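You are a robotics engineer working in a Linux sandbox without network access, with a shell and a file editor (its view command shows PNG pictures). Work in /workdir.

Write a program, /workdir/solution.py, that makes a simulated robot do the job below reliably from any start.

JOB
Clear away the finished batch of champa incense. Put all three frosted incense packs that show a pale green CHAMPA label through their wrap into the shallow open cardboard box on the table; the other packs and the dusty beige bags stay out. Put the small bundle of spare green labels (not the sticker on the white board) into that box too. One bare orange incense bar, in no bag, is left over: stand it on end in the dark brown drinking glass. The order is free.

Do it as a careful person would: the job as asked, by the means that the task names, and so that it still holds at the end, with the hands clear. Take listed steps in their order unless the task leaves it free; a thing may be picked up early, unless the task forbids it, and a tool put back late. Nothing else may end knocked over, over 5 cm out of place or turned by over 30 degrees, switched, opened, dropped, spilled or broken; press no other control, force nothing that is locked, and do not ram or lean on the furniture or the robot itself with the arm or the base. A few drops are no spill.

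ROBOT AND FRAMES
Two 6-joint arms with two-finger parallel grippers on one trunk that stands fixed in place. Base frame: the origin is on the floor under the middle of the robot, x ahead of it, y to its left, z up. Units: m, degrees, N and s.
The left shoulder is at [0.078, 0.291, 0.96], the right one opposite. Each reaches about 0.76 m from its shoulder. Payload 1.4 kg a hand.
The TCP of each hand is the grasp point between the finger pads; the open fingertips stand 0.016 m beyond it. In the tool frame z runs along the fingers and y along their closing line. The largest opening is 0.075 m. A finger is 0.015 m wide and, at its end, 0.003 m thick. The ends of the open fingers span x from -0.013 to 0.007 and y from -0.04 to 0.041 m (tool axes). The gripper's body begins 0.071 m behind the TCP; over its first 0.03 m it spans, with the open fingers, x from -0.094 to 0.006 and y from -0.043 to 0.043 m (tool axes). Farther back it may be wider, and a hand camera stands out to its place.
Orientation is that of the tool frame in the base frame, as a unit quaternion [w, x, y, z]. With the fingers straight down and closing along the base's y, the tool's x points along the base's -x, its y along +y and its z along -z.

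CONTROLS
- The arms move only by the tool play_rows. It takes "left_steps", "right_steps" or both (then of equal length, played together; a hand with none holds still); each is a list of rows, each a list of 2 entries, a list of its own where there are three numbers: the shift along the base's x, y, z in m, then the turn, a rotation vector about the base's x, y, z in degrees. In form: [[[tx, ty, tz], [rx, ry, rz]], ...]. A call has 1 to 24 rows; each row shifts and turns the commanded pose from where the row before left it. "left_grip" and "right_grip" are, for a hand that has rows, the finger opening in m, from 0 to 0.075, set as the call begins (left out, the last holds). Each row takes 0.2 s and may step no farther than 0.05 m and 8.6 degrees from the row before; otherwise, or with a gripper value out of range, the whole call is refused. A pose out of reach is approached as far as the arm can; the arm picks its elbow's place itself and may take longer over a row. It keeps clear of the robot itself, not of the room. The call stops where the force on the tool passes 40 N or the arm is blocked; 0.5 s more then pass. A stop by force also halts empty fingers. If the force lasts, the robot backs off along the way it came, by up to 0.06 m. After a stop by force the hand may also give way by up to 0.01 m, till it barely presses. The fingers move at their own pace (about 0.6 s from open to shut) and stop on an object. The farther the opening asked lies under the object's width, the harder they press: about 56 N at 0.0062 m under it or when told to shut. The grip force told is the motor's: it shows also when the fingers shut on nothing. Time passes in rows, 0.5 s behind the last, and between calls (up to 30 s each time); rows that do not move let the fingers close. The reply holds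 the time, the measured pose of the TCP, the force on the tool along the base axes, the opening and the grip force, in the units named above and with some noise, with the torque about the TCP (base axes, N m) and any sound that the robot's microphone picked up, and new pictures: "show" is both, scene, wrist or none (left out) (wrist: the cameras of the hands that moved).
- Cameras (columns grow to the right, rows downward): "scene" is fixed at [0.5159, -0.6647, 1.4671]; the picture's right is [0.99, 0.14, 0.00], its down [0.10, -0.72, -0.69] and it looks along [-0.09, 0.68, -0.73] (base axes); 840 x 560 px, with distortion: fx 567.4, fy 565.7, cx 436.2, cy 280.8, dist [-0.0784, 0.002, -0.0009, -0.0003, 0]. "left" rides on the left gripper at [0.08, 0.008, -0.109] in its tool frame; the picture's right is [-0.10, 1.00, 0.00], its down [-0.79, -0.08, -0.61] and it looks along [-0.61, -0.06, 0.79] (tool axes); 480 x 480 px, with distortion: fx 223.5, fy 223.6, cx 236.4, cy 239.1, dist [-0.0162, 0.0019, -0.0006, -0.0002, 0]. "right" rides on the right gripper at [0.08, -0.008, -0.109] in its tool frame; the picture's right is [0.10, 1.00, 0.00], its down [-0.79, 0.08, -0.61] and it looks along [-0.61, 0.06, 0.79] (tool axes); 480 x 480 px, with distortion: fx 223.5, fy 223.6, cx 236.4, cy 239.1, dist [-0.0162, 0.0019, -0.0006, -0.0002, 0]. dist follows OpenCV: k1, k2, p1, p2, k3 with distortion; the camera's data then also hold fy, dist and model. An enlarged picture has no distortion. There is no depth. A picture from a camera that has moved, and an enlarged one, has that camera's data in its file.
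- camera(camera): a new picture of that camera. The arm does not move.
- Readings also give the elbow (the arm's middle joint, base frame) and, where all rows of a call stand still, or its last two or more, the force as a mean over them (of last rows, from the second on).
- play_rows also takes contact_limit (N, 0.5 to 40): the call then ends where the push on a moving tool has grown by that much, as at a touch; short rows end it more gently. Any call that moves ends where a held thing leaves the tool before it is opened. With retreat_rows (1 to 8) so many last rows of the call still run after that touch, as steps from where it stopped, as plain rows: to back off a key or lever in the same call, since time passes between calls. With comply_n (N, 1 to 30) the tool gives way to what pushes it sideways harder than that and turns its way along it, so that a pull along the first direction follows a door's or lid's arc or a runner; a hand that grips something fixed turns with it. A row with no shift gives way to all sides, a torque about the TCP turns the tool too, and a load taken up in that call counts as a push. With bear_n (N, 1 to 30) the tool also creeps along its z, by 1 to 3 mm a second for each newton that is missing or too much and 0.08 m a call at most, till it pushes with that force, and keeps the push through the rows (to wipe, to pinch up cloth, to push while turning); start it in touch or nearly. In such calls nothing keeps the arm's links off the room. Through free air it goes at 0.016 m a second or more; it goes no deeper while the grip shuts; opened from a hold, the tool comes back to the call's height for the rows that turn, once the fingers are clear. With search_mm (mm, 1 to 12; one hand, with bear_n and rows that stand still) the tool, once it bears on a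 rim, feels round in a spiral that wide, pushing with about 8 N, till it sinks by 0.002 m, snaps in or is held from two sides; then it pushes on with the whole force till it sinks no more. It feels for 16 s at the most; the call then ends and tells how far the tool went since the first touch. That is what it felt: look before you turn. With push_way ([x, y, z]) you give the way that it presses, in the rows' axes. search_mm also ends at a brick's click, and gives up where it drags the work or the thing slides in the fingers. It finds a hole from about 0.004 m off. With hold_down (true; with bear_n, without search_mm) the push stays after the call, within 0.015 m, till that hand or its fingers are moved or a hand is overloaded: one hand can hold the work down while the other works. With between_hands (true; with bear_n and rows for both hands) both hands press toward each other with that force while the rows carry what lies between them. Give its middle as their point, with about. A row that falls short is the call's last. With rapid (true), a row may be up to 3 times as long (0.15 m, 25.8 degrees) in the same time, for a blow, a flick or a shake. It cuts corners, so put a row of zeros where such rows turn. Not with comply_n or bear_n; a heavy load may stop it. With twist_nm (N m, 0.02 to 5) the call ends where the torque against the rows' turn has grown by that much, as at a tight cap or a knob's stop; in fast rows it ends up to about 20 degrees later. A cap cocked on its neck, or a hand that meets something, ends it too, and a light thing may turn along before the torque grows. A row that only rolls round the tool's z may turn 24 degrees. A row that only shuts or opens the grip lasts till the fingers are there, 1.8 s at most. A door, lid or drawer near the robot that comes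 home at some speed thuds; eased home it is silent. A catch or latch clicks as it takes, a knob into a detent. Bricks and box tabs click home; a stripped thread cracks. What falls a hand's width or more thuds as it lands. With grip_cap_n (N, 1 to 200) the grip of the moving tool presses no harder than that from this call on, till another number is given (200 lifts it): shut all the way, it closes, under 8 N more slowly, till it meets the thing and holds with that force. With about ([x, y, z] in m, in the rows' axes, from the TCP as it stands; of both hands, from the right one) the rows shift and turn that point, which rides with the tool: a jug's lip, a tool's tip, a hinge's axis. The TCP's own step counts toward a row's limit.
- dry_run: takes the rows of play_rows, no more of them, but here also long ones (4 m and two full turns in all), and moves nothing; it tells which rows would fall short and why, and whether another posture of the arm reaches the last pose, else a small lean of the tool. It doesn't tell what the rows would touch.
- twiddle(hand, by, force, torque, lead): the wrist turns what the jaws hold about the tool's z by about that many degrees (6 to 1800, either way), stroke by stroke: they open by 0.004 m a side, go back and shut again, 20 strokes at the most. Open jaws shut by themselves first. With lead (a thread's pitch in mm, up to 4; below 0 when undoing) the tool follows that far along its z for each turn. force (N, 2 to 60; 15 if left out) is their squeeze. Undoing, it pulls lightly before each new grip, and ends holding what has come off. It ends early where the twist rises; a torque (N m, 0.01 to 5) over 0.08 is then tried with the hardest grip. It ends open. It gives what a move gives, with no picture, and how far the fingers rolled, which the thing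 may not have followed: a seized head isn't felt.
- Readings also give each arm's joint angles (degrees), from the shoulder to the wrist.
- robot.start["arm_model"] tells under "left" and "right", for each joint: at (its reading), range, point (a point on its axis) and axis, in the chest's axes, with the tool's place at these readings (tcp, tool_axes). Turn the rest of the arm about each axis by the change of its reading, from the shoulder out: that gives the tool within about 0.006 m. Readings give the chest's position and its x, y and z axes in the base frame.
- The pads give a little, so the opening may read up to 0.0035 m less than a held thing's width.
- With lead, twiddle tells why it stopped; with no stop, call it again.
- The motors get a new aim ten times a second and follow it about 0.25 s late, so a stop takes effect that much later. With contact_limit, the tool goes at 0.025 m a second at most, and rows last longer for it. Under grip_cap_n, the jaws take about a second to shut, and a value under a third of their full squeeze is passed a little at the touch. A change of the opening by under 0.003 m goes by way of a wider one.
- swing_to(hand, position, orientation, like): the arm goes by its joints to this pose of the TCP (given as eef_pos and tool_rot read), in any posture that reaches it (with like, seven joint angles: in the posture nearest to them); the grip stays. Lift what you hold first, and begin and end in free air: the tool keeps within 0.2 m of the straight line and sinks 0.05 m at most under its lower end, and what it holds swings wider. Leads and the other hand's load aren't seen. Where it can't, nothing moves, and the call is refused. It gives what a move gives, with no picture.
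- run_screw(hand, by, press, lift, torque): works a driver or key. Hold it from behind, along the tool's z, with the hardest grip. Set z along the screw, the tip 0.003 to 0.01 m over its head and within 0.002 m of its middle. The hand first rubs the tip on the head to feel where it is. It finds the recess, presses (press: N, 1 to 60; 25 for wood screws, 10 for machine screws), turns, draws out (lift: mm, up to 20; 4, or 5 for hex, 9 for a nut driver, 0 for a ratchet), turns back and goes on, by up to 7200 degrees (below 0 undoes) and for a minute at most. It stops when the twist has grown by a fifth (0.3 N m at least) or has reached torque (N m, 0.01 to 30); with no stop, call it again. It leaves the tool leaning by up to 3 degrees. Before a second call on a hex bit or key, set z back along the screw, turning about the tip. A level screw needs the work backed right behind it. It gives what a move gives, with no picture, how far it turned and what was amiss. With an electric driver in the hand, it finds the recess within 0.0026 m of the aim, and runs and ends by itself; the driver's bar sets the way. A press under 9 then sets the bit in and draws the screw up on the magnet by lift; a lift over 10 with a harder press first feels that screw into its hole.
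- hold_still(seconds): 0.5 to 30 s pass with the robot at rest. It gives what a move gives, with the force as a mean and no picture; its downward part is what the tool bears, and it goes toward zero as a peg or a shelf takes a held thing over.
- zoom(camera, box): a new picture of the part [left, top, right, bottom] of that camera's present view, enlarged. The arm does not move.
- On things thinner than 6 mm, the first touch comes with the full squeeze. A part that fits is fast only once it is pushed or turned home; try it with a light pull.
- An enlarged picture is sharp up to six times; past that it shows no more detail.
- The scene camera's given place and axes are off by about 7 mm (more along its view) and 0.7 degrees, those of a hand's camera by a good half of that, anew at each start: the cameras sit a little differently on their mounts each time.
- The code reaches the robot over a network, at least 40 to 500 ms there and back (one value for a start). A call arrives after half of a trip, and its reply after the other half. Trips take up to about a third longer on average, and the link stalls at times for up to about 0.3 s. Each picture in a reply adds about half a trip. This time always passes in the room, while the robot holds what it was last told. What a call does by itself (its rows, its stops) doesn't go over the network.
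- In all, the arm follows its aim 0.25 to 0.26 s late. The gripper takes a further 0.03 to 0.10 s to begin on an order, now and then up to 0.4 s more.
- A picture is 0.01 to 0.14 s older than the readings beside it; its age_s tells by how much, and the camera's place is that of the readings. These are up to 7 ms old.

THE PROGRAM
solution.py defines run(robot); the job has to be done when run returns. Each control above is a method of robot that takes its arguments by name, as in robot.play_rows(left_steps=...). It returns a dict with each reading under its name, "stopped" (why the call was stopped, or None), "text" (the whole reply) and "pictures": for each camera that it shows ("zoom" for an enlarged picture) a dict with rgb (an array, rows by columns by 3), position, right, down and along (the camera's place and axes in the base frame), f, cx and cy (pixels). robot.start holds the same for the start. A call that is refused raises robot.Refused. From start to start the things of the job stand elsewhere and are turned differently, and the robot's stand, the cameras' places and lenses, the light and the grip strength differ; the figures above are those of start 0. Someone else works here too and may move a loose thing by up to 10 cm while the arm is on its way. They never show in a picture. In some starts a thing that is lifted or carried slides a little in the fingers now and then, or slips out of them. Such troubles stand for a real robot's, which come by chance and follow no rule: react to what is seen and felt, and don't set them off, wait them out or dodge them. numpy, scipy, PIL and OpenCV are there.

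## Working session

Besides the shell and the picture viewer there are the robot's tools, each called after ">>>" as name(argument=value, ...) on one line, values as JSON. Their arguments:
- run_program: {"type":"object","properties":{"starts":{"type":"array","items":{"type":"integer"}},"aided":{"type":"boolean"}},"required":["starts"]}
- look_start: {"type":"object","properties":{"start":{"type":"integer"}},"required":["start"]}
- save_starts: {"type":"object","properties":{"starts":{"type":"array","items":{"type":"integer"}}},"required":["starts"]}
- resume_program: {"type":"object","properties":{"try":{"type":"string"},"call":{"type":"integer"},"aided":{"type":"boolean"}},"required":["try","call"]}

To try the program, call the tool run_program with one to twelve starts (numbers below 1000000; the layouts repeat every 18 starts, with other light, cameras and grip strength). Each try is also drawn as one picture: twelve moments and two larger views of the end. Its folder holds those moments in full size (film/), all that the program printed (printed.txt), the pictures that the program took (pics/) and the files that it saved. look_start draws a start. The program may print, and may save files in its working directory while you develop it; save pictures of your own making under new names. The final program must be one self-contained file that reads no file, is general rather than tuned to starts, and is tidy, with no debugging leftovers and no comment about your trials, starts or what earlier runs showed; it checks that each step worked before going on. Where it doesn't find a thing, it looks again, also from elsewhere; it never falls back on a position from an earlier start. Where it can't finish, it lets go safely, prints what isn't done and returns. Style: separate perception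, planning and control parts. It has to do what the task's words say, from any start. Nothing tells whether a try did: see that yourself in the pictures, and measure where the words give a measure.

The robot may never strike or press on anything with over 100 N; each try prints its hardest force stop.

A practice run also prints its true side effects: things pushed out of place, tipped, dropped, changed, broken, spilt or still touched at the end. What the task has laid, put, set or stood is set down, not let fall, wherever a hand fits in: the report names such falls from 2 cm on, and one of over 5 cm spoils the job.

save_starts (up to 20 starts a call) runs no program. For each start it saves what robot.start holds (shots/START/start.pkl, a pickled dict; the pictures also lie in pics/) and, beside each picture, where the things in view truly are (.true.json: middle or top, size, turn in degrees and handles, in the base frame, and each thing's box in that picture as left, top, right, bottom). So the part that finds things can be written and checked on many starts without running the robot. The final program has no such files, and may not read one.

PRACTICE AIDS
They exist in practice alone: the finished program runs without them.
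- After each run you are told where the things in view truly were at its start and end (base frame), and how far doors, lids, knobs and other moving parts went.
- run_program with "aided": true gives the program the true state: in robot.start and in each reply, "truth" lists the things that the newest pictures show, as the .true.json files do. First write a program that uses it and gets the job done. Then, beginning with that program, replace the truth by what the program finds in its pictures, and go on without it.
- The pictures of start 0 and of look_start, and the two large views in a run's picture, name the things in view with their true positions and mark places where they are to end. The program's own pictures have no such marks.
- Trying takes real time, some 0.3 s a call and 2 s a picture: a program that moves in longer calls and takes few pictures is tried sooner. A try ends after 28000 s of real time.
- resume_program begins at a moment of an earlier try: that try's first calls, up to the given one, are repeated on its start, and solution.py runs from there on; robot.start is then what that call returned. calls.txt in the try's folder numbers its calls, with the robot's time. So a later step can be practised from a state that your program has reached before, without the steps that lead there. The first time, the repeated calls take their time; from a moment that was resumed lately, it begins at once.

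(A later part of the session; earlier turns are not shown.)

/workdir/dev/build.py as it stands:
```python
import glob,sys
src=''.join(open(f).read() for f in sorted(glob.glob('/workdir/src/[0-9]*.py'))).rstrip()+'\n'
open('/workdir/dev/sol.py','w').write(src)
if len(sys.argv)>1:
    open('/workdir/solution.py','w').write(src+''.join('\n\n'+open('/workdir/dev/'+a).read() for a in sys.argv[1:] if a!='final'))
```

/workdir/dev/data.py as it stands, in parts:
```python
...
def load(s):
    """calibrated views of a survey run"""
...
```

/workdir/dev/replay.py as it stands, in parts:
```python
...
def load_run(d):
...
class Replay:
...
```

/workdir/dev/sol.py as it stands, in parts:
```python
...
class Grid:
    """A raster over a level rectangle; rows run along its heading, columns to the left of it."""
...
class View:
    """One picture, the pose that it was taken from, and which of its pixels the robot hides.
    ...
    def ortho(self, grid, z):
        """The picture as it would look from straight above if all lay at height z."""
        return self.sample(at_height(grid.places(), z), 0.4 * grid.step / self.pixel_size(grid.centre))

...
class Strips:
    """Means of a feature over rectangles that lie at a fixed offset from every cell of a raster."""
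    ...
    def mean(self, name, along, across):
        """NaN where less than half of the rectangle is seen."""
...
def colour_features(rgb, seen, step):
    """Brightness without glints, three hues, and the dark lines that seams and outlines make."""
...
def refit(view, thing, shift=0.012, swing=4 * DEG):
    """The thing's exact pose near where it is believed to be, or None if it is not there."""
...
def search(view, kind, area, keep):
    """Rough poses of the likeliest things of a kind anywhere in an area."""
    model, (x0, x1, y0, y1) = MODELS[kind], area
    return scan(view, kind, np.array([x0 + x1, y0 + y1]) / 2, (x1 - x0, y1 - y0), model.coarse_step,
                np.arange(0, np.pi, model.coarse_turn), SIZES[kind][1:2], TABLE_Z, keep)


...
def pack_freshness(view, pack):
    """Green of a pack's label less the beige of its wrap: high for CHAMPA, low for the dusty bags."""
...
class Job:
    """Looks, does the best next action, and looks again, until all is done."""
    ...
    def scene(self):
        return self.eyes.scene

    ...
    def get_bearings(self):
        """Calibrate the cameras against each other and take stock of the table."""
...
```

View /workdir/pics/v.png

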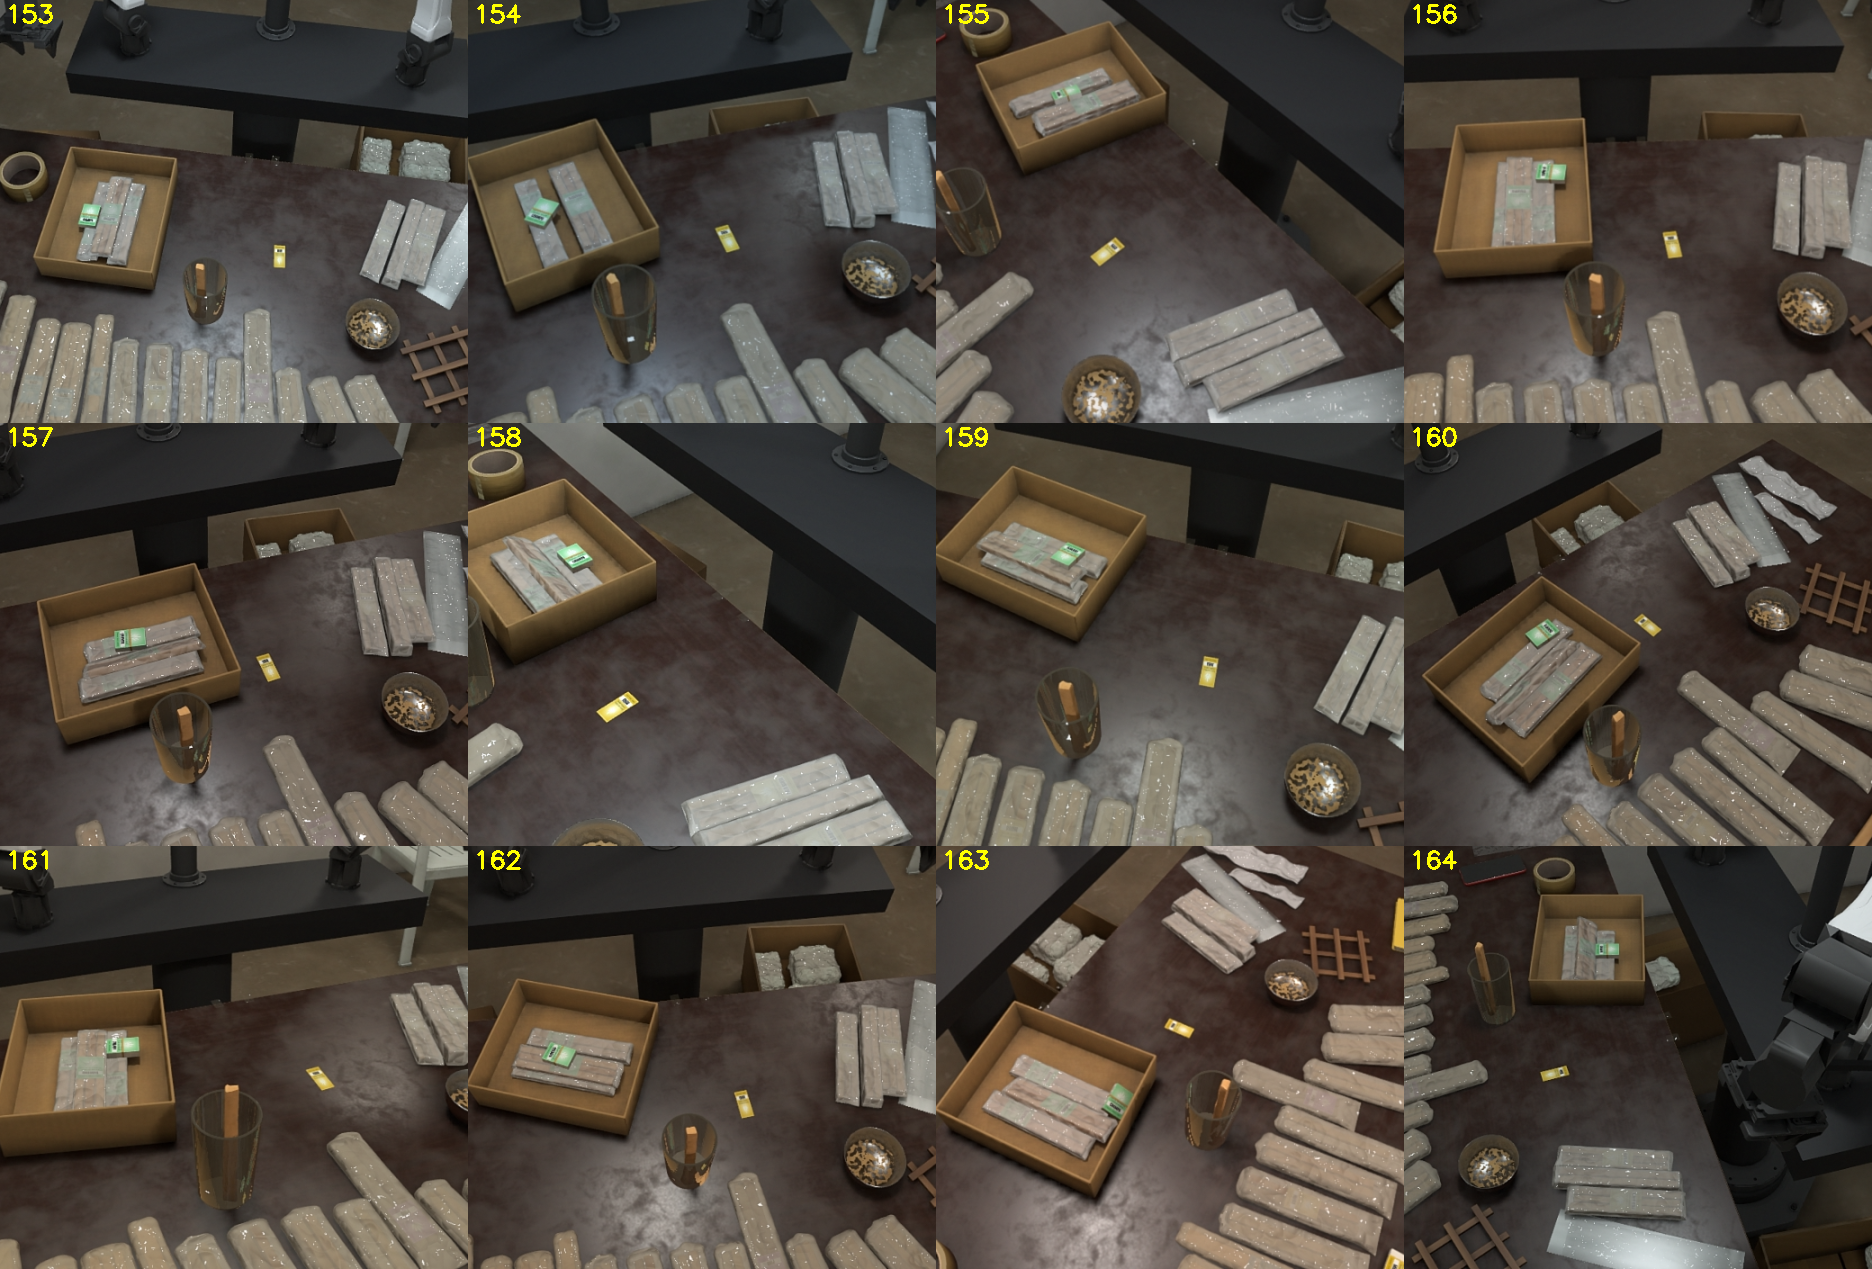

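>>> run_program(starts=[165,166,185,168,187,170])

```text
start 165: the program ran to its end; ended at 477 s after 173 calls; force stops 0; side effects: none; picture: runs/020_start165/film.png
truly, at the start (base frame, m): incense bar middle [0.503, 0.063, 0.755], turned -85.0 degrees; tumbler top [0.686, -0.047, 0.754], turned 85.0 degrees; incense pack middle [0.478, 0.165, 0.757], turned -96.0 degrees; order box top [0.402, -0.206, 0.754], turned 89.0 degrees; incense pack middle [0.486, 0.201, 0.758], turned -97.0 degrees; bundle of champa labels middle [0.655, 0.187, 0.755], turned -20.0 degrees; incense pack middle [0.472, 0.242, 0.757], turned -97.0 degrees; tape strip middle [0.3, 0.085, 0.75], turned -90.0 degrees; tape strip middle [0.3, 0.029, 0.75], turned -84.0 degrees; open order box middle [0.402, -0.206, 0.785], turned 89.0 degrees; label slip middle [0.529, 0.115, 0.751]; incense pack middle [0.465, 0.313, 0.757], turned -107.0 degrees; incense pack middle [0.469, 0.352, 0.763], turned -106.0 degrees; incense pack middle [0.465, 0.392, 0.761], turned -106.0 degrees; packing tape roll middle [0.437, -0.421, 0.774], turned -90.0 degrees
truly, at the end (base frame, m): incense bar middle [0.688, -0.046, 0.839], turned 90.0 degrees; tumbler top [0.686, -0.047, 0.754], turned 85.0 degrees; incense pack middle [0.409, -0.171, 0.761], turned 90.0 degrees; order box top [0.402, -0.206, 0.754], turned 89.0 degrees; incense pack middle [0.41, -0.262, 0.762], turned 94.0 degrees; bundle of champa labels middle [0.411, -0.198, 0.776], turned -78.0 degrees; incense pack middle [0.421, -0.223, 0.768], turned 94.0 degrees; packing tape roll middle [0.437, -0.421, 0.774], turned -90.0 degrees; new cellophane bag middle [0.449, 0.477, 0.755]; sealed bundle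 of cellophane bags middle [0.454, 0.471, 0.752]; incense pack middle [0.465, 0.392, 0.761], turned -106.0 degrees; incense pack middle [0.469, 0.352, 0.763], turned -106.0 degrees; crumpled empty bag middle [0.448, 0.602, 0.762]; incense pack middle [0.465, 0.313, 0.757], turned -107.0 degrees; open order box middle [0.402, -0.206, 0.785], turned 89.0 degrees; crumpled empty bag middle [0.509, 0.532, 0.757]

start 166: the program ran to its end; ended at 391 s after 123 calls; force stops 0; side effects: none; picture: runs/020_start166/film.png
truly, at the start (base frame, m): incense bar middle [0.34, 0.086, 0.755], turned 92.0 degrees; tumbler top [0.546, -0.064, 0.754], turned 3.0 degrees; incense pack middle [0.378, 0.165, 0.757], turned -96.0 degrees; order box top [0.356, -0.154, 0.754], turned 175.0 degrees; incense pack middle [0.386, 0.201, 0.758], turned -97.0 degrees; bundle of champa labels middle [0.592, 0.182, 0.755], turned 80.0 degrees; incense pack middle [0.372, 0.242, 0.757], turned -97.0 degrees; open order box middle [0.356, -0.154, 0.785], turned 175.0 degrees; tape strip middle [0.2, 0.085, 0.75], turned -90.0 degrees; tape strip middle [0.2, 0.029, 0.75], turned -84.0 degrees; label slip middle [0.429, 0.115, 0.75]; incense pack middle [0.365, 0.313, 0.757], turned -107.0 degrees; incense pack middle [0.369, 0.352, 0.763], turned -106.0 degrees; dark brown glass tumbler middle [0.546, -0.064, 0.813], turned 3.0 degrees; incense pack middle [0.365, 0.392, 0.761], turned -106.0 degrees; small steel bowl middle [0.56, 0.288, 0.77], turned -90.0 degrees
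truly, at the end (base frame, m): incense bar middle [0.555, -0.074, 0.839], turned 25.0 degrees; incense pack middle [0.331, -0.14, 0.761], turned 173.0 degrees; order box top [0.356, -0.154, 0.754], turned 175.0 degrees; incense pack middle [0.366, -0.148, 0.775], turned 173.0 degrees; bundle of champa labels middle [0.327, -0.076, 0.773], turned -13.0 degrees; incense pack middle [0.392, -0.155, 0.761], turned -4.0 degrees; packing tape roll middle [0.337, -0.421, 0.774], turned -90.0 degrees; new cellophane bag middle [0.349, 0.477, 0.755]; incense pack middle [0.365, 0.392, 0.761], turned -106.0 degrees; sealed bundle of cellophane bags middle [0.354, 0.471, 0.752]; incense pack middle [0.369, 0.352, 0.763], turned -106.0 degrees; incense pack middle [0.365, 0.313, 0.757], turned -107.0 degrees; crumpled empty bag middle [0.348, 0.602, 0.762]; crumpled empty bag middle [0.409, 0.532, 0.757]; new cellophane bag middle [0.388, -0.625, 0.75]; mobile phone middle [0.475, -0.515, 0.754], turned -82.0 degrees

start 185: the program ran to its end; ended at 382 s after 164 calls; force stops 0; side effects: none; picture: runs/020_start185/film.png
truly, at the start (base frame, m): incense bar middle [0.47, 0.02, 0.755], turned -90.0 degrees; tumbler top [0.656, -0.073, 0.754], turned -81.0 degrees; incense pack middle [0.478, 0.115, 0.757], turned -96.0 degrees; order box top [0.47, -0.169, 0.754], turned 9.0 degrees; incense pack middle [0.486, 0.152, 0.758], turned -97.0 degrees; bundle of champa labels middle [0.691, 0.136, 0.755], turned -24.0 degrees; incense pack middle [0.472, 0.192, 0.757], turned -97.0 degrees; tape strip middle [0.3, -0.021, 0.75], turned -84.0 degrees; tape strip middle [0.3, 0.035, 0.75], turned -90.0 degrees; open order box middle [0.47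, -0.169, 0.785], turned 9.0 degrees; incense pack middle [0.465, 0.263, 0.757], turned -107.0 degrees; label slip middle [0.529, 0.065, 0.751]; incense pack middle [0.469, 0.302, 0.763], turned -106.0 degrees; incense pack middle [0.465, 0.342, 0.761], turned -106.0 degrees; dark brown glass tumbler middle [0.656, -0.073, 0.813], turned -81.0 degrees
truly, at the end (base frame, m): incense bar middle [0.665, -0.071, 0.839], turned 99.0 degrees; incense pack middle [0.447, -0.15, 0.761], turned -171.0 degrees; order box top [0.47, -0.169, 0.754], turned 9.0 degrees; incense pack middle [0.495, -0.139, 0.762], turned 8.0 degrees; bundle of champa labels middle [0.463, -0.112, 0.775], turned -92.0 degrees; incense pack middle [0.349, 0.258, 0.757], turned -108.0 degrees; packing tape roll middle [0.437, -0.471, 0.774], turned -90.0 degrees; new cellophane bag middle [0.449, 0.427, 0.755]; sealed bundle of cellophane bags middle [0.454, 0.421, 0.752]; incense pack middle [0.465, 0.342, 0.761], turned -106.0 degrees; incense pack middle [0.469, 0.303, 0.763], turned -107.0 degrees; crumpled empty bag middle [0.509, 0.482, 0.757]; incense pack middle [0.466, 0.266, 0.757], turned -109.0 degrees; new cellophane bag middle [0.488, -0.675, 0.75]; open order box middle [0.47, -0.169, 0.785], turned 9.0 degrees; mobile phone middle [0.575, -0.565, 0.754], turned -82.0 degrees
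Not done: pack.

start 168: the program ran to its end; ended at 394 s after 144 calls; force stops 0; side effects: none; picture: runs/020_start168/film.png
truly, at the start (base frame, m): incense bar middle [0.444, 0.031, 0.755], turned -88.0 degrees; tumbler top [0.629, -0.105, 0.754], turned -87.0 degrees; incense pack middle [0.428, 0.115, 0.757], turned -96.0 degrees; order box top [0.378, -0.183, 0.754], turned 94.0 degrees; incense pack middle [0.436, 0.151, 0.758], turned -97.0 degrees; bundle of champa labels middle [0.663, 0.123, 0.755], turned 109.0 degrees; incense pack middle [0.422, 0.192, 0.757], turned -97.0 degrees; open order box middle [0.378, -0.183, 0.785], turned 94.0 degrees; tape strip middle [0.25, 0.035, 0.75], turned -90.0 degrees; tape strip middle [0.25, -0.021, 0.75], turned -84.0 degrees; incense pack middle [0.415, 0.263, 0.757], turned -107.0 degrees; label slip middle [0.479, 0.065, 0.751]; incense pack middle [0.419, 0.302, 0.763], turned -106.0 degrees; dark brown glass tumbler middle [0.629, -0.105, 0.813], turned -87.0 degrees; incense pack middle [0.415, 0.342, 0.761], turned -106.0 degrees; packing tape roll middle [0.387, -0.471, 0.774], turned -90.0 degrees
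truly, at the end (base frame, m): incense bar middle [0.634, -0.113, 0.839], turned 50.0 degrees; tumbler top [0.629, -0.105, 0.754], turned -87.0 degrees; incense pack middle [0.374, -0.154, 0.761], turned 94.0 degrees; order box top [0.378, -0.183, 0.754], turned 94.0 degrees; incense pack middle [0.385, -0.216, 0.762], turned 94.0 degrees; bundle of champa labels middle [0.329, -0.196, 0.777], turned 9.0 degrees; incense pack middle [0.393, -0.216, 0.777], turned 103.0 degrees; packing tape roll middle [0.387, -0.471, 0.774], turned -90.0 degrees; new cellophane bag middle [0.399, 0.427, 0.755]; sealed bundle of cellophane bags middle [0.404, 0.421, 0.752]; crumpled empty bag middle [0.398, 0.552, 0.762]; incense pack middle [0.415, 0.342, 0.761], turned -106.0 degrees; crumpled empty bag middle [0.459, 0.482, 0.757]; incense pack middle [0.419, 0.302, 0.763], turned -106.0 degrees; incense pack middle [0.415, 0.263, 0.757], turned -107.0 degrees; open order box middle [0.378, -0.183, 0.785], turned 94.0 degrees

start 187: the program ran to its end; ended at 293 s after 105 calls; force stops 0; side effects: none; picture: runs/020_start187/film.png
truly, at the start (base frame, m): incense bar middle [0.304, 0.036, 0.755], turned 2.0 degrees; tumbler top [0.631, -0.11, 0.754], turned 118.0 degrees; incense pack middle [0.428, 0.115, 0.757], turned -96.0 degrees; order box top [0.392, -0.246, 0.754], turned 19.0 degrees; incense pack middle [0.436, 0.151, 0.758], turned -97.0 degrees; bundle of champa labels middle [0.613, 0.139, 0.755], turned 158.0 degrees; incense pack middle [0.422, 0.192, 0.757], turned -97.0 degrees; open order box middle [0.392, -0.246, 0.785], turned 19.0 degrees; tape strip middle [0.25, 0.035, 0.75], turned -90.0 degrees; tape strip middle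 [0.25, -0.021, 0.75], turned -84.0 degrees; incense pack middle [0.415, 0.263, 0.757], turned -107.0 degrees; label slip middle [0.479, 0.065, 0.751]; incense pack middle [0.419, 0.302, 0.763], turned -106.0 degrees; incense pack middle [0.415, 0.342, 0.761], turned -106.0 degrees; dark brown glass tumbler middle [0.631, -0.11, 0.813], turned 118.0 degrees; sealed bundle of cellophane bags middle [0.404, 0.421, 0.752]
truly, at the end (base frame, m): incense bar middle [0.634, -0.107, 0.839], turned -42.0 degrees; tumbler top [0.631, -0.11, 0.754], turned 118.0 degrees; incense pack middle [0.413, -0.222, 0.761], turned -161.0 degrees; order box top [0.392, -0.246, 0.754], turned 19.0 degrees; incense pack middle [0.361, -0.263, 0.762], turned -162.0 degrees; bundle of champa labels middle [0.383, -0.214, 0.785], turned 108.0 degrees; incense pack middle [0.405, -0.272, 0.772], turned -162.0 degrees; packing tape roll middle [0.387, -0.471, 0.774], turned -90.0 degrees; new cellophane bag middle [0.399, 0.427, 0.755]; sealed bundle of cellophane bags middle [0.404, 0.421, 0.752]; crumpled empty bag middle [0.398, 0.552, 0.762]; incense pack middle [0.415, 0.342, 0.761], turned -106.0 degrees; open order box middle [0.392, -0.246, 0.785], turned 19.0 degrees; crumpled empty bag middle [0.459, 0.482, 0.757]; incense pack middle [0.419, 0.302, 0.763], turned -106.0 degrees; incense pack middle [0.415, 0.263, 0.757], turned -107.0 degrees

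start 170: the program ran to its end; ended at 355 s after 116 calls; force stops 0; side effects: none; picture: runs/020_start170/film.png
truly, at the start (base frame, m): incense bar middle [0.417, 0.062, 0.755], turned 122.0 degrees; tumbler top [0.638, 0.019, 0.754], turned -179.0 degrees; incense pack middle [0.478, 0.165, 0.757], turned -96.0 degrees; order box top [0.421, -0.167, 0.754], turned -109.0 degrees; incense pack middle [0.486, 0.201, 0.758], turned -97.0 degrees; bundle of champa labels middle [0.691, 0.198, 0.755], turned -100.0 degrees; incense pack middle [0.472, 0.242, 0.757], turned -97.0 degrees; open order box middle [0.421, -0.167, 0.785], turned -109.0 degrees; tape strip middle [0.3, 0.029, 0.75], turned -84.0 degrees; incense pack middle [0.465, 0.313, 0.757], turned -107.0 degrees; incense pack middle [0.469, 0.352, 0.763], turned -106.0 degrees; label slip middle [0.529, 0.115, 0.751]; incense pack middle [0.465, 0.392, 0.761], turned -106.0 degrees; packing tape roll middle [0.437, -0.421, 0.774], turned -90.0 degrees; sealed bundle of cellophane bags middle [0.454, 0.471, 0.752]; new cellophane bag middle [0.449, 0.477, 0.755]
truly, at the end (base frame, m): incense bar middle [0.649, 0.013, 0.839], turned 90.0 degrees; tumbler top [0.638, 0.019, 0.754], turned -179.0 degrees; incense pack middle [0.414, -0.134, 0.761], turned -108.0 degrees; order box top [0.421, -0.167, 0.754], turned -109.0 degrees; incense pack middle [0.428, -0.181, 0.762], turned 72.0 degrees; bundle of champa labels middle [0.442, -0.172, 0.776], turned 175.0 degrees; incense pack middle [0.399, -0.212, 0.761], turned -108.0 degrees; packing tape roll middle [0.437, -0.421, 0.774], turned -90.0 degrees; new cellophane bag middle [0.449, 0.477, 0.755]; sealed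 bundle of cellophane bags middle [0.454, 0.471, 0.752]; incense pack middle [0.465, 0.392, 0.761], turned -106.0 degrees; incense pack middle [0.469, 0.352, 0.763], turned -106.0 degrees; crumpled empty bag middle [0.448, 0.602, 0.762]; incense pack middle [0.465, 0.313, 0.757], turned -107.0 degrees; open order box middle [0.421, -0.167, 0.785], turned -109.0 degrees; new cellophane bag middle [0.488, -0.625, 0.75]
```

View /workdir/runs/020_start185/film.png

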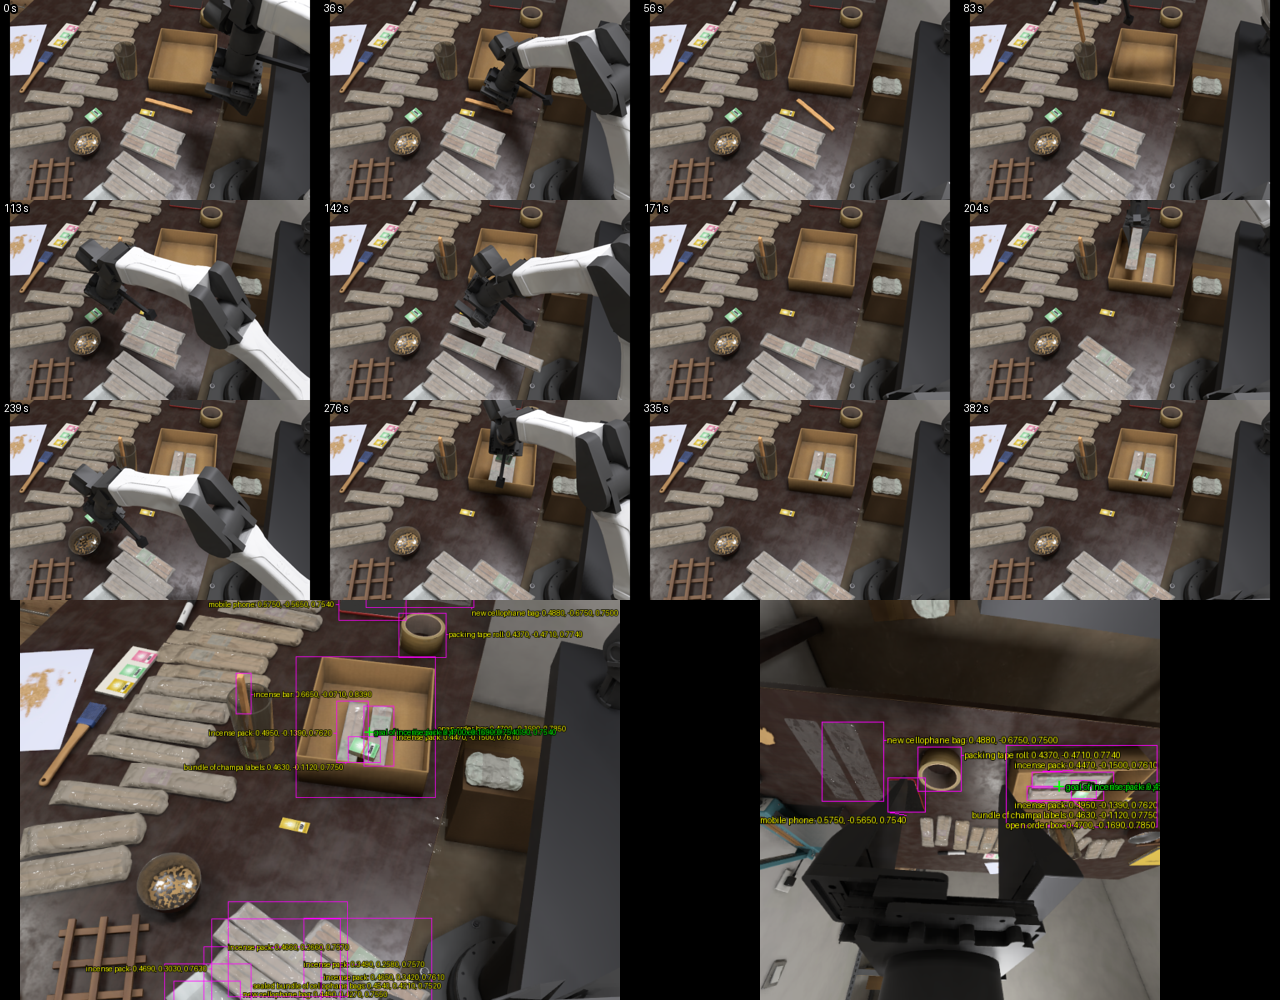

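```bash
cd /workdir; ls runs/020_start185/pics | grep png | tr '\n' ' '; cat dev/mont.py; cat dev/replay.py
```

```text
000_left.png 000_right.png 000_scene.png 001_left.png 001_right.png 002_left.png 002_right.png 003_scene.png 004_zoom.png 006_zoom.png 007_zoom.png 008_zoom.png 009_zoom.png 010_zoom.png 011_zoom.png 012_left.png 012_scene.png 013_left.png 013_scene.png 019_left.png 019_scene.png 025_scene.png 026_zoom.png 027_zoom.png 028_right.png 028_scene.png 029_right.png 029_scene.png 035_right.png 035_scene.png 036_zoom.png 037_scene.png 038_zoom.png 045_scene.png 046_zoom.png 047_left.png 047_scene.png 048_left.png 048_scene.png 056_scene.png 057_zoom.png 058_zoom.png 059_zoom.png 060_zoom.png 061_zoom.png 062_left.png 062_scene.png 063_left.png 063_scene.png 068_left.png 068_scene.png 076_scene.png 077_zoom.png 078_zoom.png 079_zoom.png 080_zoom.png 081_right.png 081_scene.png 082_right.png 082_scene.png 090_right.png 090_scene.png 097_scene.png 098_zoom.png 099_zoom.png 100_zoom.png 101_zoom.png 102_zoom.png 103_left.png 103_scene.png 104_left.png 104_scene.png 111_scene.png 112_zoom.png 113_zoom.png 114_zoom.png 115_zoom.png 116_left.png 116_scene.png 117_left.png 117_scene.png 123_left.png 123_scene.png 128_scene.png 129_zoom.png 130_zoom.png 131_zoom.png 132_zoom.png 133_left.png 134_scene.png 135_zoom.png 136_zoom.png 137_zoom.png 138_zoom.png 139_zoom.png 140_right.png 141_scene.png 142_zoom.png 143_zoom.png 144_zoom.png 145_zoom.png 146_zoom.png 147_right.png 148_scene.png 149_zoom.png 150_zoom.png 151_zoom.png 152_zoom.png 153_zoom.png 154_left.png 155_scene.png 156_zoom.png 157_zoom.png 158_zoom.png 159_zoom.png 160_zoom.png 161_left.png 162_scene.png 163_zoom.png 164_zoom.png 165_zoom.png 166_zoom.png 167_right.png 168_scene.png 169_zoom.png 170_zoom.png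 171_zoom.png 172_zoom.png 173_zoom.png # montage of the survey (parked) scene pictures of a run
import sys,glob,os
from PIL import Image, ImageDraw
import numpy as np
rows=[]
for run in sys.argv[1:]:
    d=f'/workdir/runs/{run}/pics'; ns=sorted(glob.glob(d+'/*_scene.png'))
    keep=[n for n in ns if not os.path.exists(n.replace('scene','left')) and not os.path.exists(n.replace('scene','right'))]
    a=np.array(Image.open(keep[0]).convert('RGB')).astype(int); b=np.array(Image.open(keep[-1]).convert('RGB')).astype(int)
    import cv2
    m=cv2.morphologyEx((np.abs(a-b).max(2)>60).astype(np.uint8),cv2.MORPH_OPEN,np.ones((5,5))); m[:130]=0
    ys,xs=np.nonzero(m); cx,cy=np.median(xs),np.median(ys)
    ims=[]
    for n in keep:
        t=Image.open(n).crop((cx-230,cy-150,cx+230,cy+150)).resize((322,210),Image.LANCZOS); ImageDraw.Draw(t).text((3,3),run[4:]+' '+os.path.basename(n)[:3],fill='yellow'); ims.append(t)
    rows+= [ims[i:i+5] for i in range(0,len(ims),5)]
im=Image.new('RGB',(322*5,210*len(rows)))
for r,row in enumerate(rows):
    for c,t in enumerate(row): im.paste(t,(322*c,210*r))
im.save('/workdir/pics/v.png')
import pickle, cv2, numpy as np, os, json
def load_run(d):
    d = d if os.path.isdir(d) else '/workdir/runs/' + d
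    f = open(d + '/log.pkl', 'rb'); out = []
    while True:
        try: out.append(pickle.load(f))
        except EOFError: break
    import glob
    files = {}
    for fn in sorted(glob.glob(d + '/pics/*.png')): files.setdefault(os.path.basename(fn)[4:-4], []).append(fn)
    for n, (name, k, rep) in enumerate(out):
        for c, p in rep.get('pictures', {}).items():
            if files.get(c): p['file'] = files[c].pop(0); p['rgb'] = cv2.imread(p['file'])[..., ::-1].copy()
    return out
class Done(BaseException): pass
class Replay:
    class Refused(Exception): pass
    def __init__(s, log, stop=None): s.log = log; s.start = log[0][2]; s.n = 0; s.stop = stop
    def play_rows(s, **k):
        s.n += 1
        while s.n < len(s.log) and s.log[s.n][0] != 'play_rows': s.n += 1
        if s.n >= len(s.log) or (s.stop and s.n > s.stop): raise Done()
        return s.log[s.n][2]
    def zoom(s, camera, box):
        best, n = (0.5, None), s.n + 1
        while n < len(s.log) and s.log[n][0] == 'zoom':
            b = s.log[n][1]['box']
            i = max(0, min(b[2], box[2]) - max(b[0], box[0])) * max(0, min(b[3], box[3]) - max(b[1], box[1]))
            i /= (box[2] - box[0]) * (box[3] - box[1])
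            if i > best[0] and s.log[n][1]['camera'] == camera: best = (i, s.log[n][2])
            n += 1
        return best[1] or {'pictures': {'zoom': s.log[s.n][2]['pictures'][camera]}}
```

```bash
cd /workdir/runs/020_start185/pics; python - <<'E'
import cv2,numpy as np
def L(n,s):
    im=cv2.resize(cv2.imread(n+'.png'),s,interpolation=cv2.INTER_AREA); cv2.putText(im,n,(5,20),0,0.6,(0,255,255),2); return im
a=np.hstack([L(n,(720,480)) for n in('076_scene','097_scene')])
b=np.hstack([L(n,(480,480)) for n in('133_left','154_left','161_left')])
cv2.imwrite('/workdir/pics/v.png',np.vstack([a,b]))
E
cat 133_left.json; cat /workdir/dev/fake.py | head -60
```

```text
{"position": [0.3199, 0.1013, 1.0564], "right": [0.0698, 0.9969, -0.0377], "down": [0.649, -0.0166, 0.7606], "along": [0.7576, -0.0776, -0.6481], "f": 223.5, "cx": 236.4, "cy": 239.1, "fy": 223.6, "dist": [-0.0162, 0.0019, -0.0006, -0.0002, 0], "model": "radial", "age_s": 0.12}# dry test of the logic on recorded survey pictures (no physics)
import sys,pickle,glob,os,numpy as np
from scipy.spatial.transform import Rotation as Rot
os.chdir('/tmp'); sys.path.insert(0,'/workdir'); import solution as S
L=pickle.load(open(glob.glob(f'/workdir/runs/00[67]_start{sys.argv[1]}/log.pkl')[0],'rb'))
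class R:
    Refused=KeyError; start=L[0][1]; n=0
    def __init__(s): s.p={h:S.read_pose(s.start,h) for h in S.HANDS}; s.w={h:0.075 for h in S.HANDS}
    def play_rows(s,show='none',**k):
        s.n+=1; r=dict(L[min(s.n,2)][1]); r['pictures']={**L[1][1]['pictures'],**L[2][1]['pictures']}
        if s.n>int(sys.argv[2]): raise SystemExit
        for h in S.HANDS:
            for t,v in k.get(h+'_steps',[]):
                assert np.linalg.norm(t)<=0.05 and np.linalg.norm(v)<=8.6,(t,v); s.p[h]=(s.p[h][0]+t,S.turn(np.radians(v))@s.p[h][1])
            if h+'_grip' in k: s.w[h]=k[h+'_grip'] or (0.013 if s.n<11 else 0.035)
            if s.n>2: r[h+'_eef_pos']=s.p[h][0].tolist(); r[h+'_tool_rot']=np.roll(Rot.from_matrix(s.p[h][1]).as_quat(),1).tolist(); r[h+'_grip_width']=s.w[h]
        return r
    def zoom(s,camera,box): return {'pictures':{'zoom':L[2][1]['pictures']['scene']}}
S.Job.FIRST_LOOKS=S.Job.FIRST_LOOKS[:1]; S.run(R())
```

View /workdir/pics/v.png

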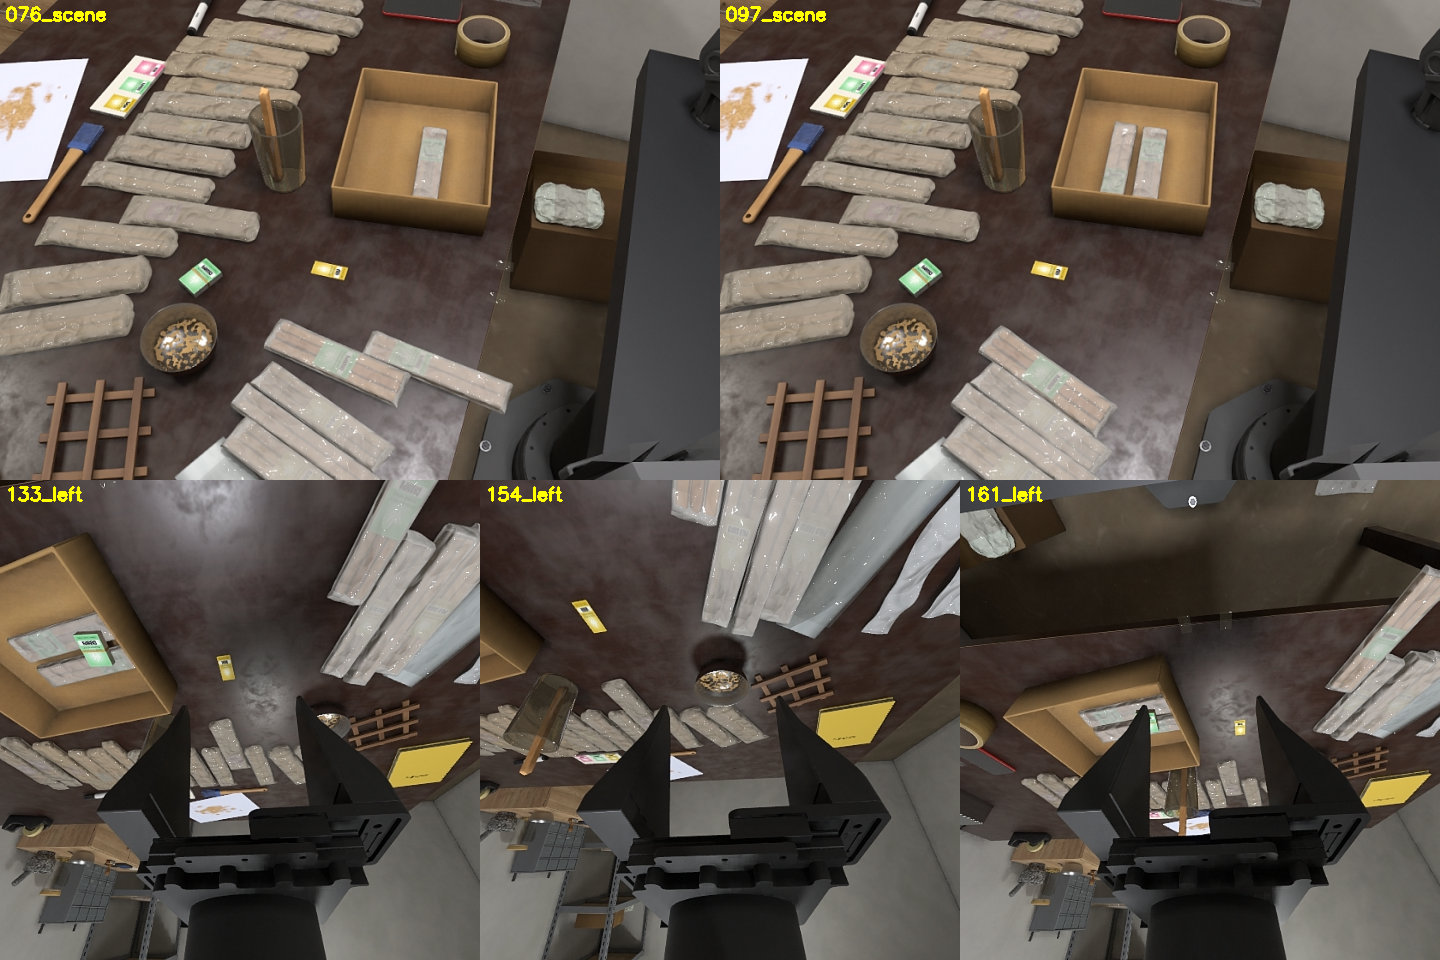

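```bash
cd /workdir/dev; python build.py log.py; cd ../runs/020_start185/pics; python - <<'E'
import cv2,numpy as np
def L(n,s):
    im=cv2.resize(cv2.imread(n+'.png'),s,interpolation=cv2.INTER_AREA); cv2.putText(im,n,(5,20),0,0.6,(0,255,255),2); return im
a=np.hstack([L(n,(720,480)) for n in('111_scene','128_scene')])
b=np.hstack([L(n,(360,240)) for n in('112_zoom','113_zoom','114_zoom','115_zoom')])
c=np.hstack([L(n,(360,360)) for n in('081_right','082_right','103_left','104_left')])
cv2.imwrite('/workdir/pics/v.png',np.vstack([a,b,c]))
E
```

```text
(no output)
```

View /workdir/pics/v.png

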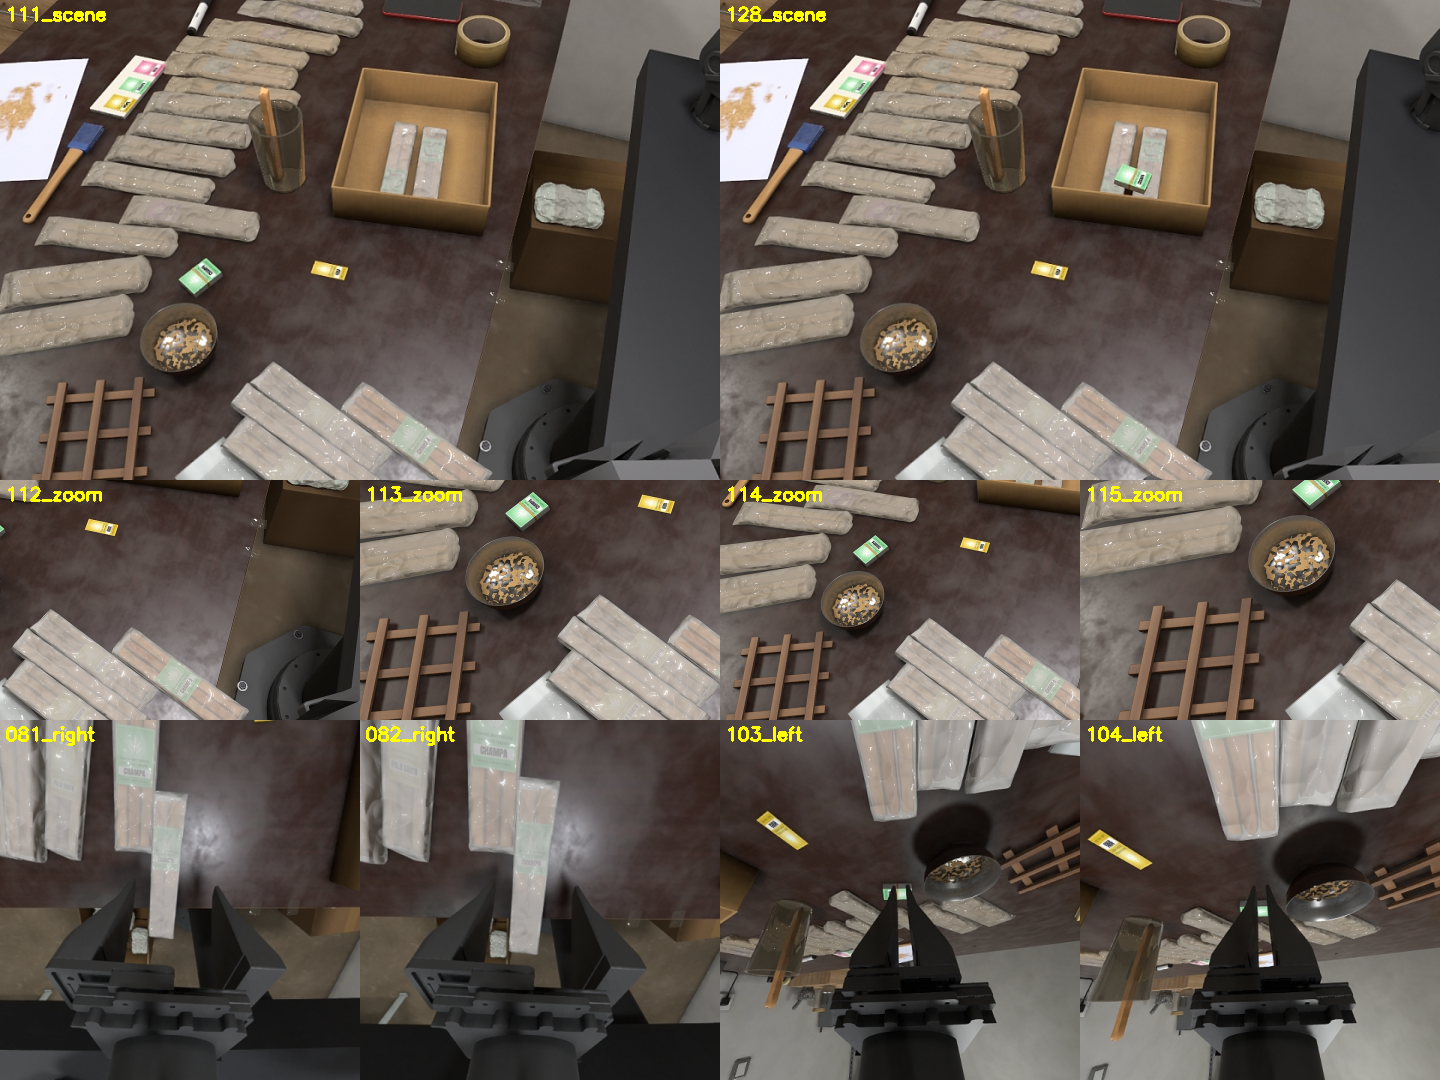

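>>> run_program(starts=[185])

```text
start 185: the program ran to its end; ended at 308 s after 120 calls; force stops 0; side effects: none; picture: runs/021_start185/film.png
truly, at the start (base frame, m): incense bar middle [0.47, 0.02, 0.755], turned -90.0 degrees; tumbler top [0.656, -0.073, 0.754], turned -81.0 degrees; incense pack middle [0.478, 0.115, 0.757], turned -96.0 degrees; order box top [0.47, -0.169, 0.754], turned 9.0 degrees; incense pack middle [0.486, 0.152, 0.758], turned -97.0 degrees; bundle of champa labels middle [0.691, 0.136, 0.755], turned -24.0 degrees; incense pack middle [0.472, 0.192, 0.757], turned -97.0 degrees; tape strip middle [0.3, -0.021, 0.75], turned -84.0 degrees; tape strip middle [0.3, 0.035, 0.75], turned -90.0 degrees; open order box middle [0.47, -0.169, 0.785], turned 9.0 degrees; incense pack middle [0.465, 0.263, 0.757], turned -107.0 degrees; label slip middle [0.529, 0.065, 0.751]; incense pack middle [0.469, 0.302, 0.763], turned -106.0 degrees; incense pack middle [0.465, 0.342, 0.761], turned -106.0 degrees; dark brown glass tumbler middle [0.656, -0.073, 0.813], turned -81.0 degrees
truly, at the end (base frame, m): incense bar middle [0.667, -0.069, 0.839], turned 99.0 degrees; incense pack middle [0.446, -0.149, 0.761], turned -172.0 degrees; order box top [0.472, -0.169, 0.754], turned 9.0 degrees; incense pack middle [0.521, -0.148, 0.762], turned 4.0 degrees; bundle of champa labels middle [0.442, -0.108, 0.773], turned -93.0 degrees; incense pack middle [0.494, -0.164, 0.771], turned -176.0 degrees; packing tape roll middle [0.437, -0.471, 0.774], turned -90.0 degrees; new cellophane bag middle [0.449, 0.427, 0.755]; sealed bundle of cellophane bags middle [0.454, 0.421, 0.752]; incense pack middle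 [0.465, 0.342, 0.761], turned -106.0 degrees; incense pack middle [0.469, 0.302, 0.763], turned -106.0 degrees; incense pack middle [0.465, 0.263, 0.757], turned -107.0 degrees; new cellophane bag middle [0.488, -0.675, 0.75]; open order box middle [0.472, -0.169, 0.785], turned 9.0 degrees; mobile phone middle [0.575, -0.565, 0.754], turned -82.0 degrees
```

```bash
cd /workdir/dev; python build.py; cat > t53.py <<'E'
import json, cv2, numpy as np, sol as S
from replay import *
np.set_printoptions(precision=3,suppress=True)
log=load_run('021_start185'); r=Replay(log); job=S.Job(r); job.get_bearings(); e=job.eyes
park=log[3][2]
def pic(n):
    p=json.load(open(f'../runs/020_start185/pics/{n}.json')); p['rgb']=cv2.imread(f'../runs/020_start185/pics/{n}.png')[...,::-1].copy(); return p
def view(n): return S.View(pic(n),'scene',e.errors['scene'],park)
v,z=view('111_scene'),view('112_zoom')
print('edge',e.scene.edge,'fresh',e.freshest)
for t in S.search(v,'pack',e.scene.area,12): print(t.centre,round(np.degrees(t.heading)),round(t.score,2),round(S.pack_freshness(v,t),2))
t=[t for t in S.search(v,'pack',e.scene.area,12) if np.linalg.norm(t.centre-(0.349,0.258))<0.04][0]
for w in (v,z):
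    f=S.refit(w,t); print(f and (f.centre,np.degrees(f.heading),f.size,f.score))
g=S.Grid((0.349,0.258),(0.24,0.1),0.001,np.radians(-18)); rgb,seen=z.ortho(g,0.759)
F=S.colour_features(rgb,seen,0.001)
st=S.Strips(F,seen,g,g,0.02)
cv2.imwrite('../pics/v.png',cv2.resize(np.hstack([(rgb*(0.4+0.6*seen[...,None]))[...,::-1],np.dstack([F['seam']*255]*3),np.dstack([np.clip(F['warm']*500,0,255)]*3)]),None,fx=3,fy=3))
print('warm',np.mean(F['warm'][30:210,36:64][seen[30:210,36:64]]))
E
python t53.py
```

```text
edge 0.30099999999999993 fresh {'scene': -0.07810449600219727}
[ 0.448 -0.152] -81 0.71 -0.08
[ 0.495 -0.142] -81 0.57 -0.12
[0.351 0.258] -18 0.42 -0.12
[ 0.723 -0.005] -60 0.38 -0.27
[ 0.79  -0.221] 6 0.36 -0.32
[0.547 0.369] -3 0.35 0.01
[0.535 0.318] 63 0.34 -0.08
[0.747 0.148] 12 0.3 -0.06
[ 0.652 -0.509] 63 0.28 -0.29
[0.792 0.4  ] 24 0.28 -0.18
[0.732 0.417] 24 0.23 -0.22
[0.771 0.338] 24 0.22 -0.23
(array([0.35 , 0.257]), np.float64(-18.249999999999996), (0.183, 0.043, 0.014), 0.49708032608032227)
(array([0.35 , 0.257]), np.float64(-18.249999999999996), (0.183, 0.043, 0.014), 0.483600378036499)
warm 0.1303431[ WARN:0@20.810] global loadsave.cpp:1063 imwrite_ Unsupported depth image for selected encoder is fallbacked to CV_8U.
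```

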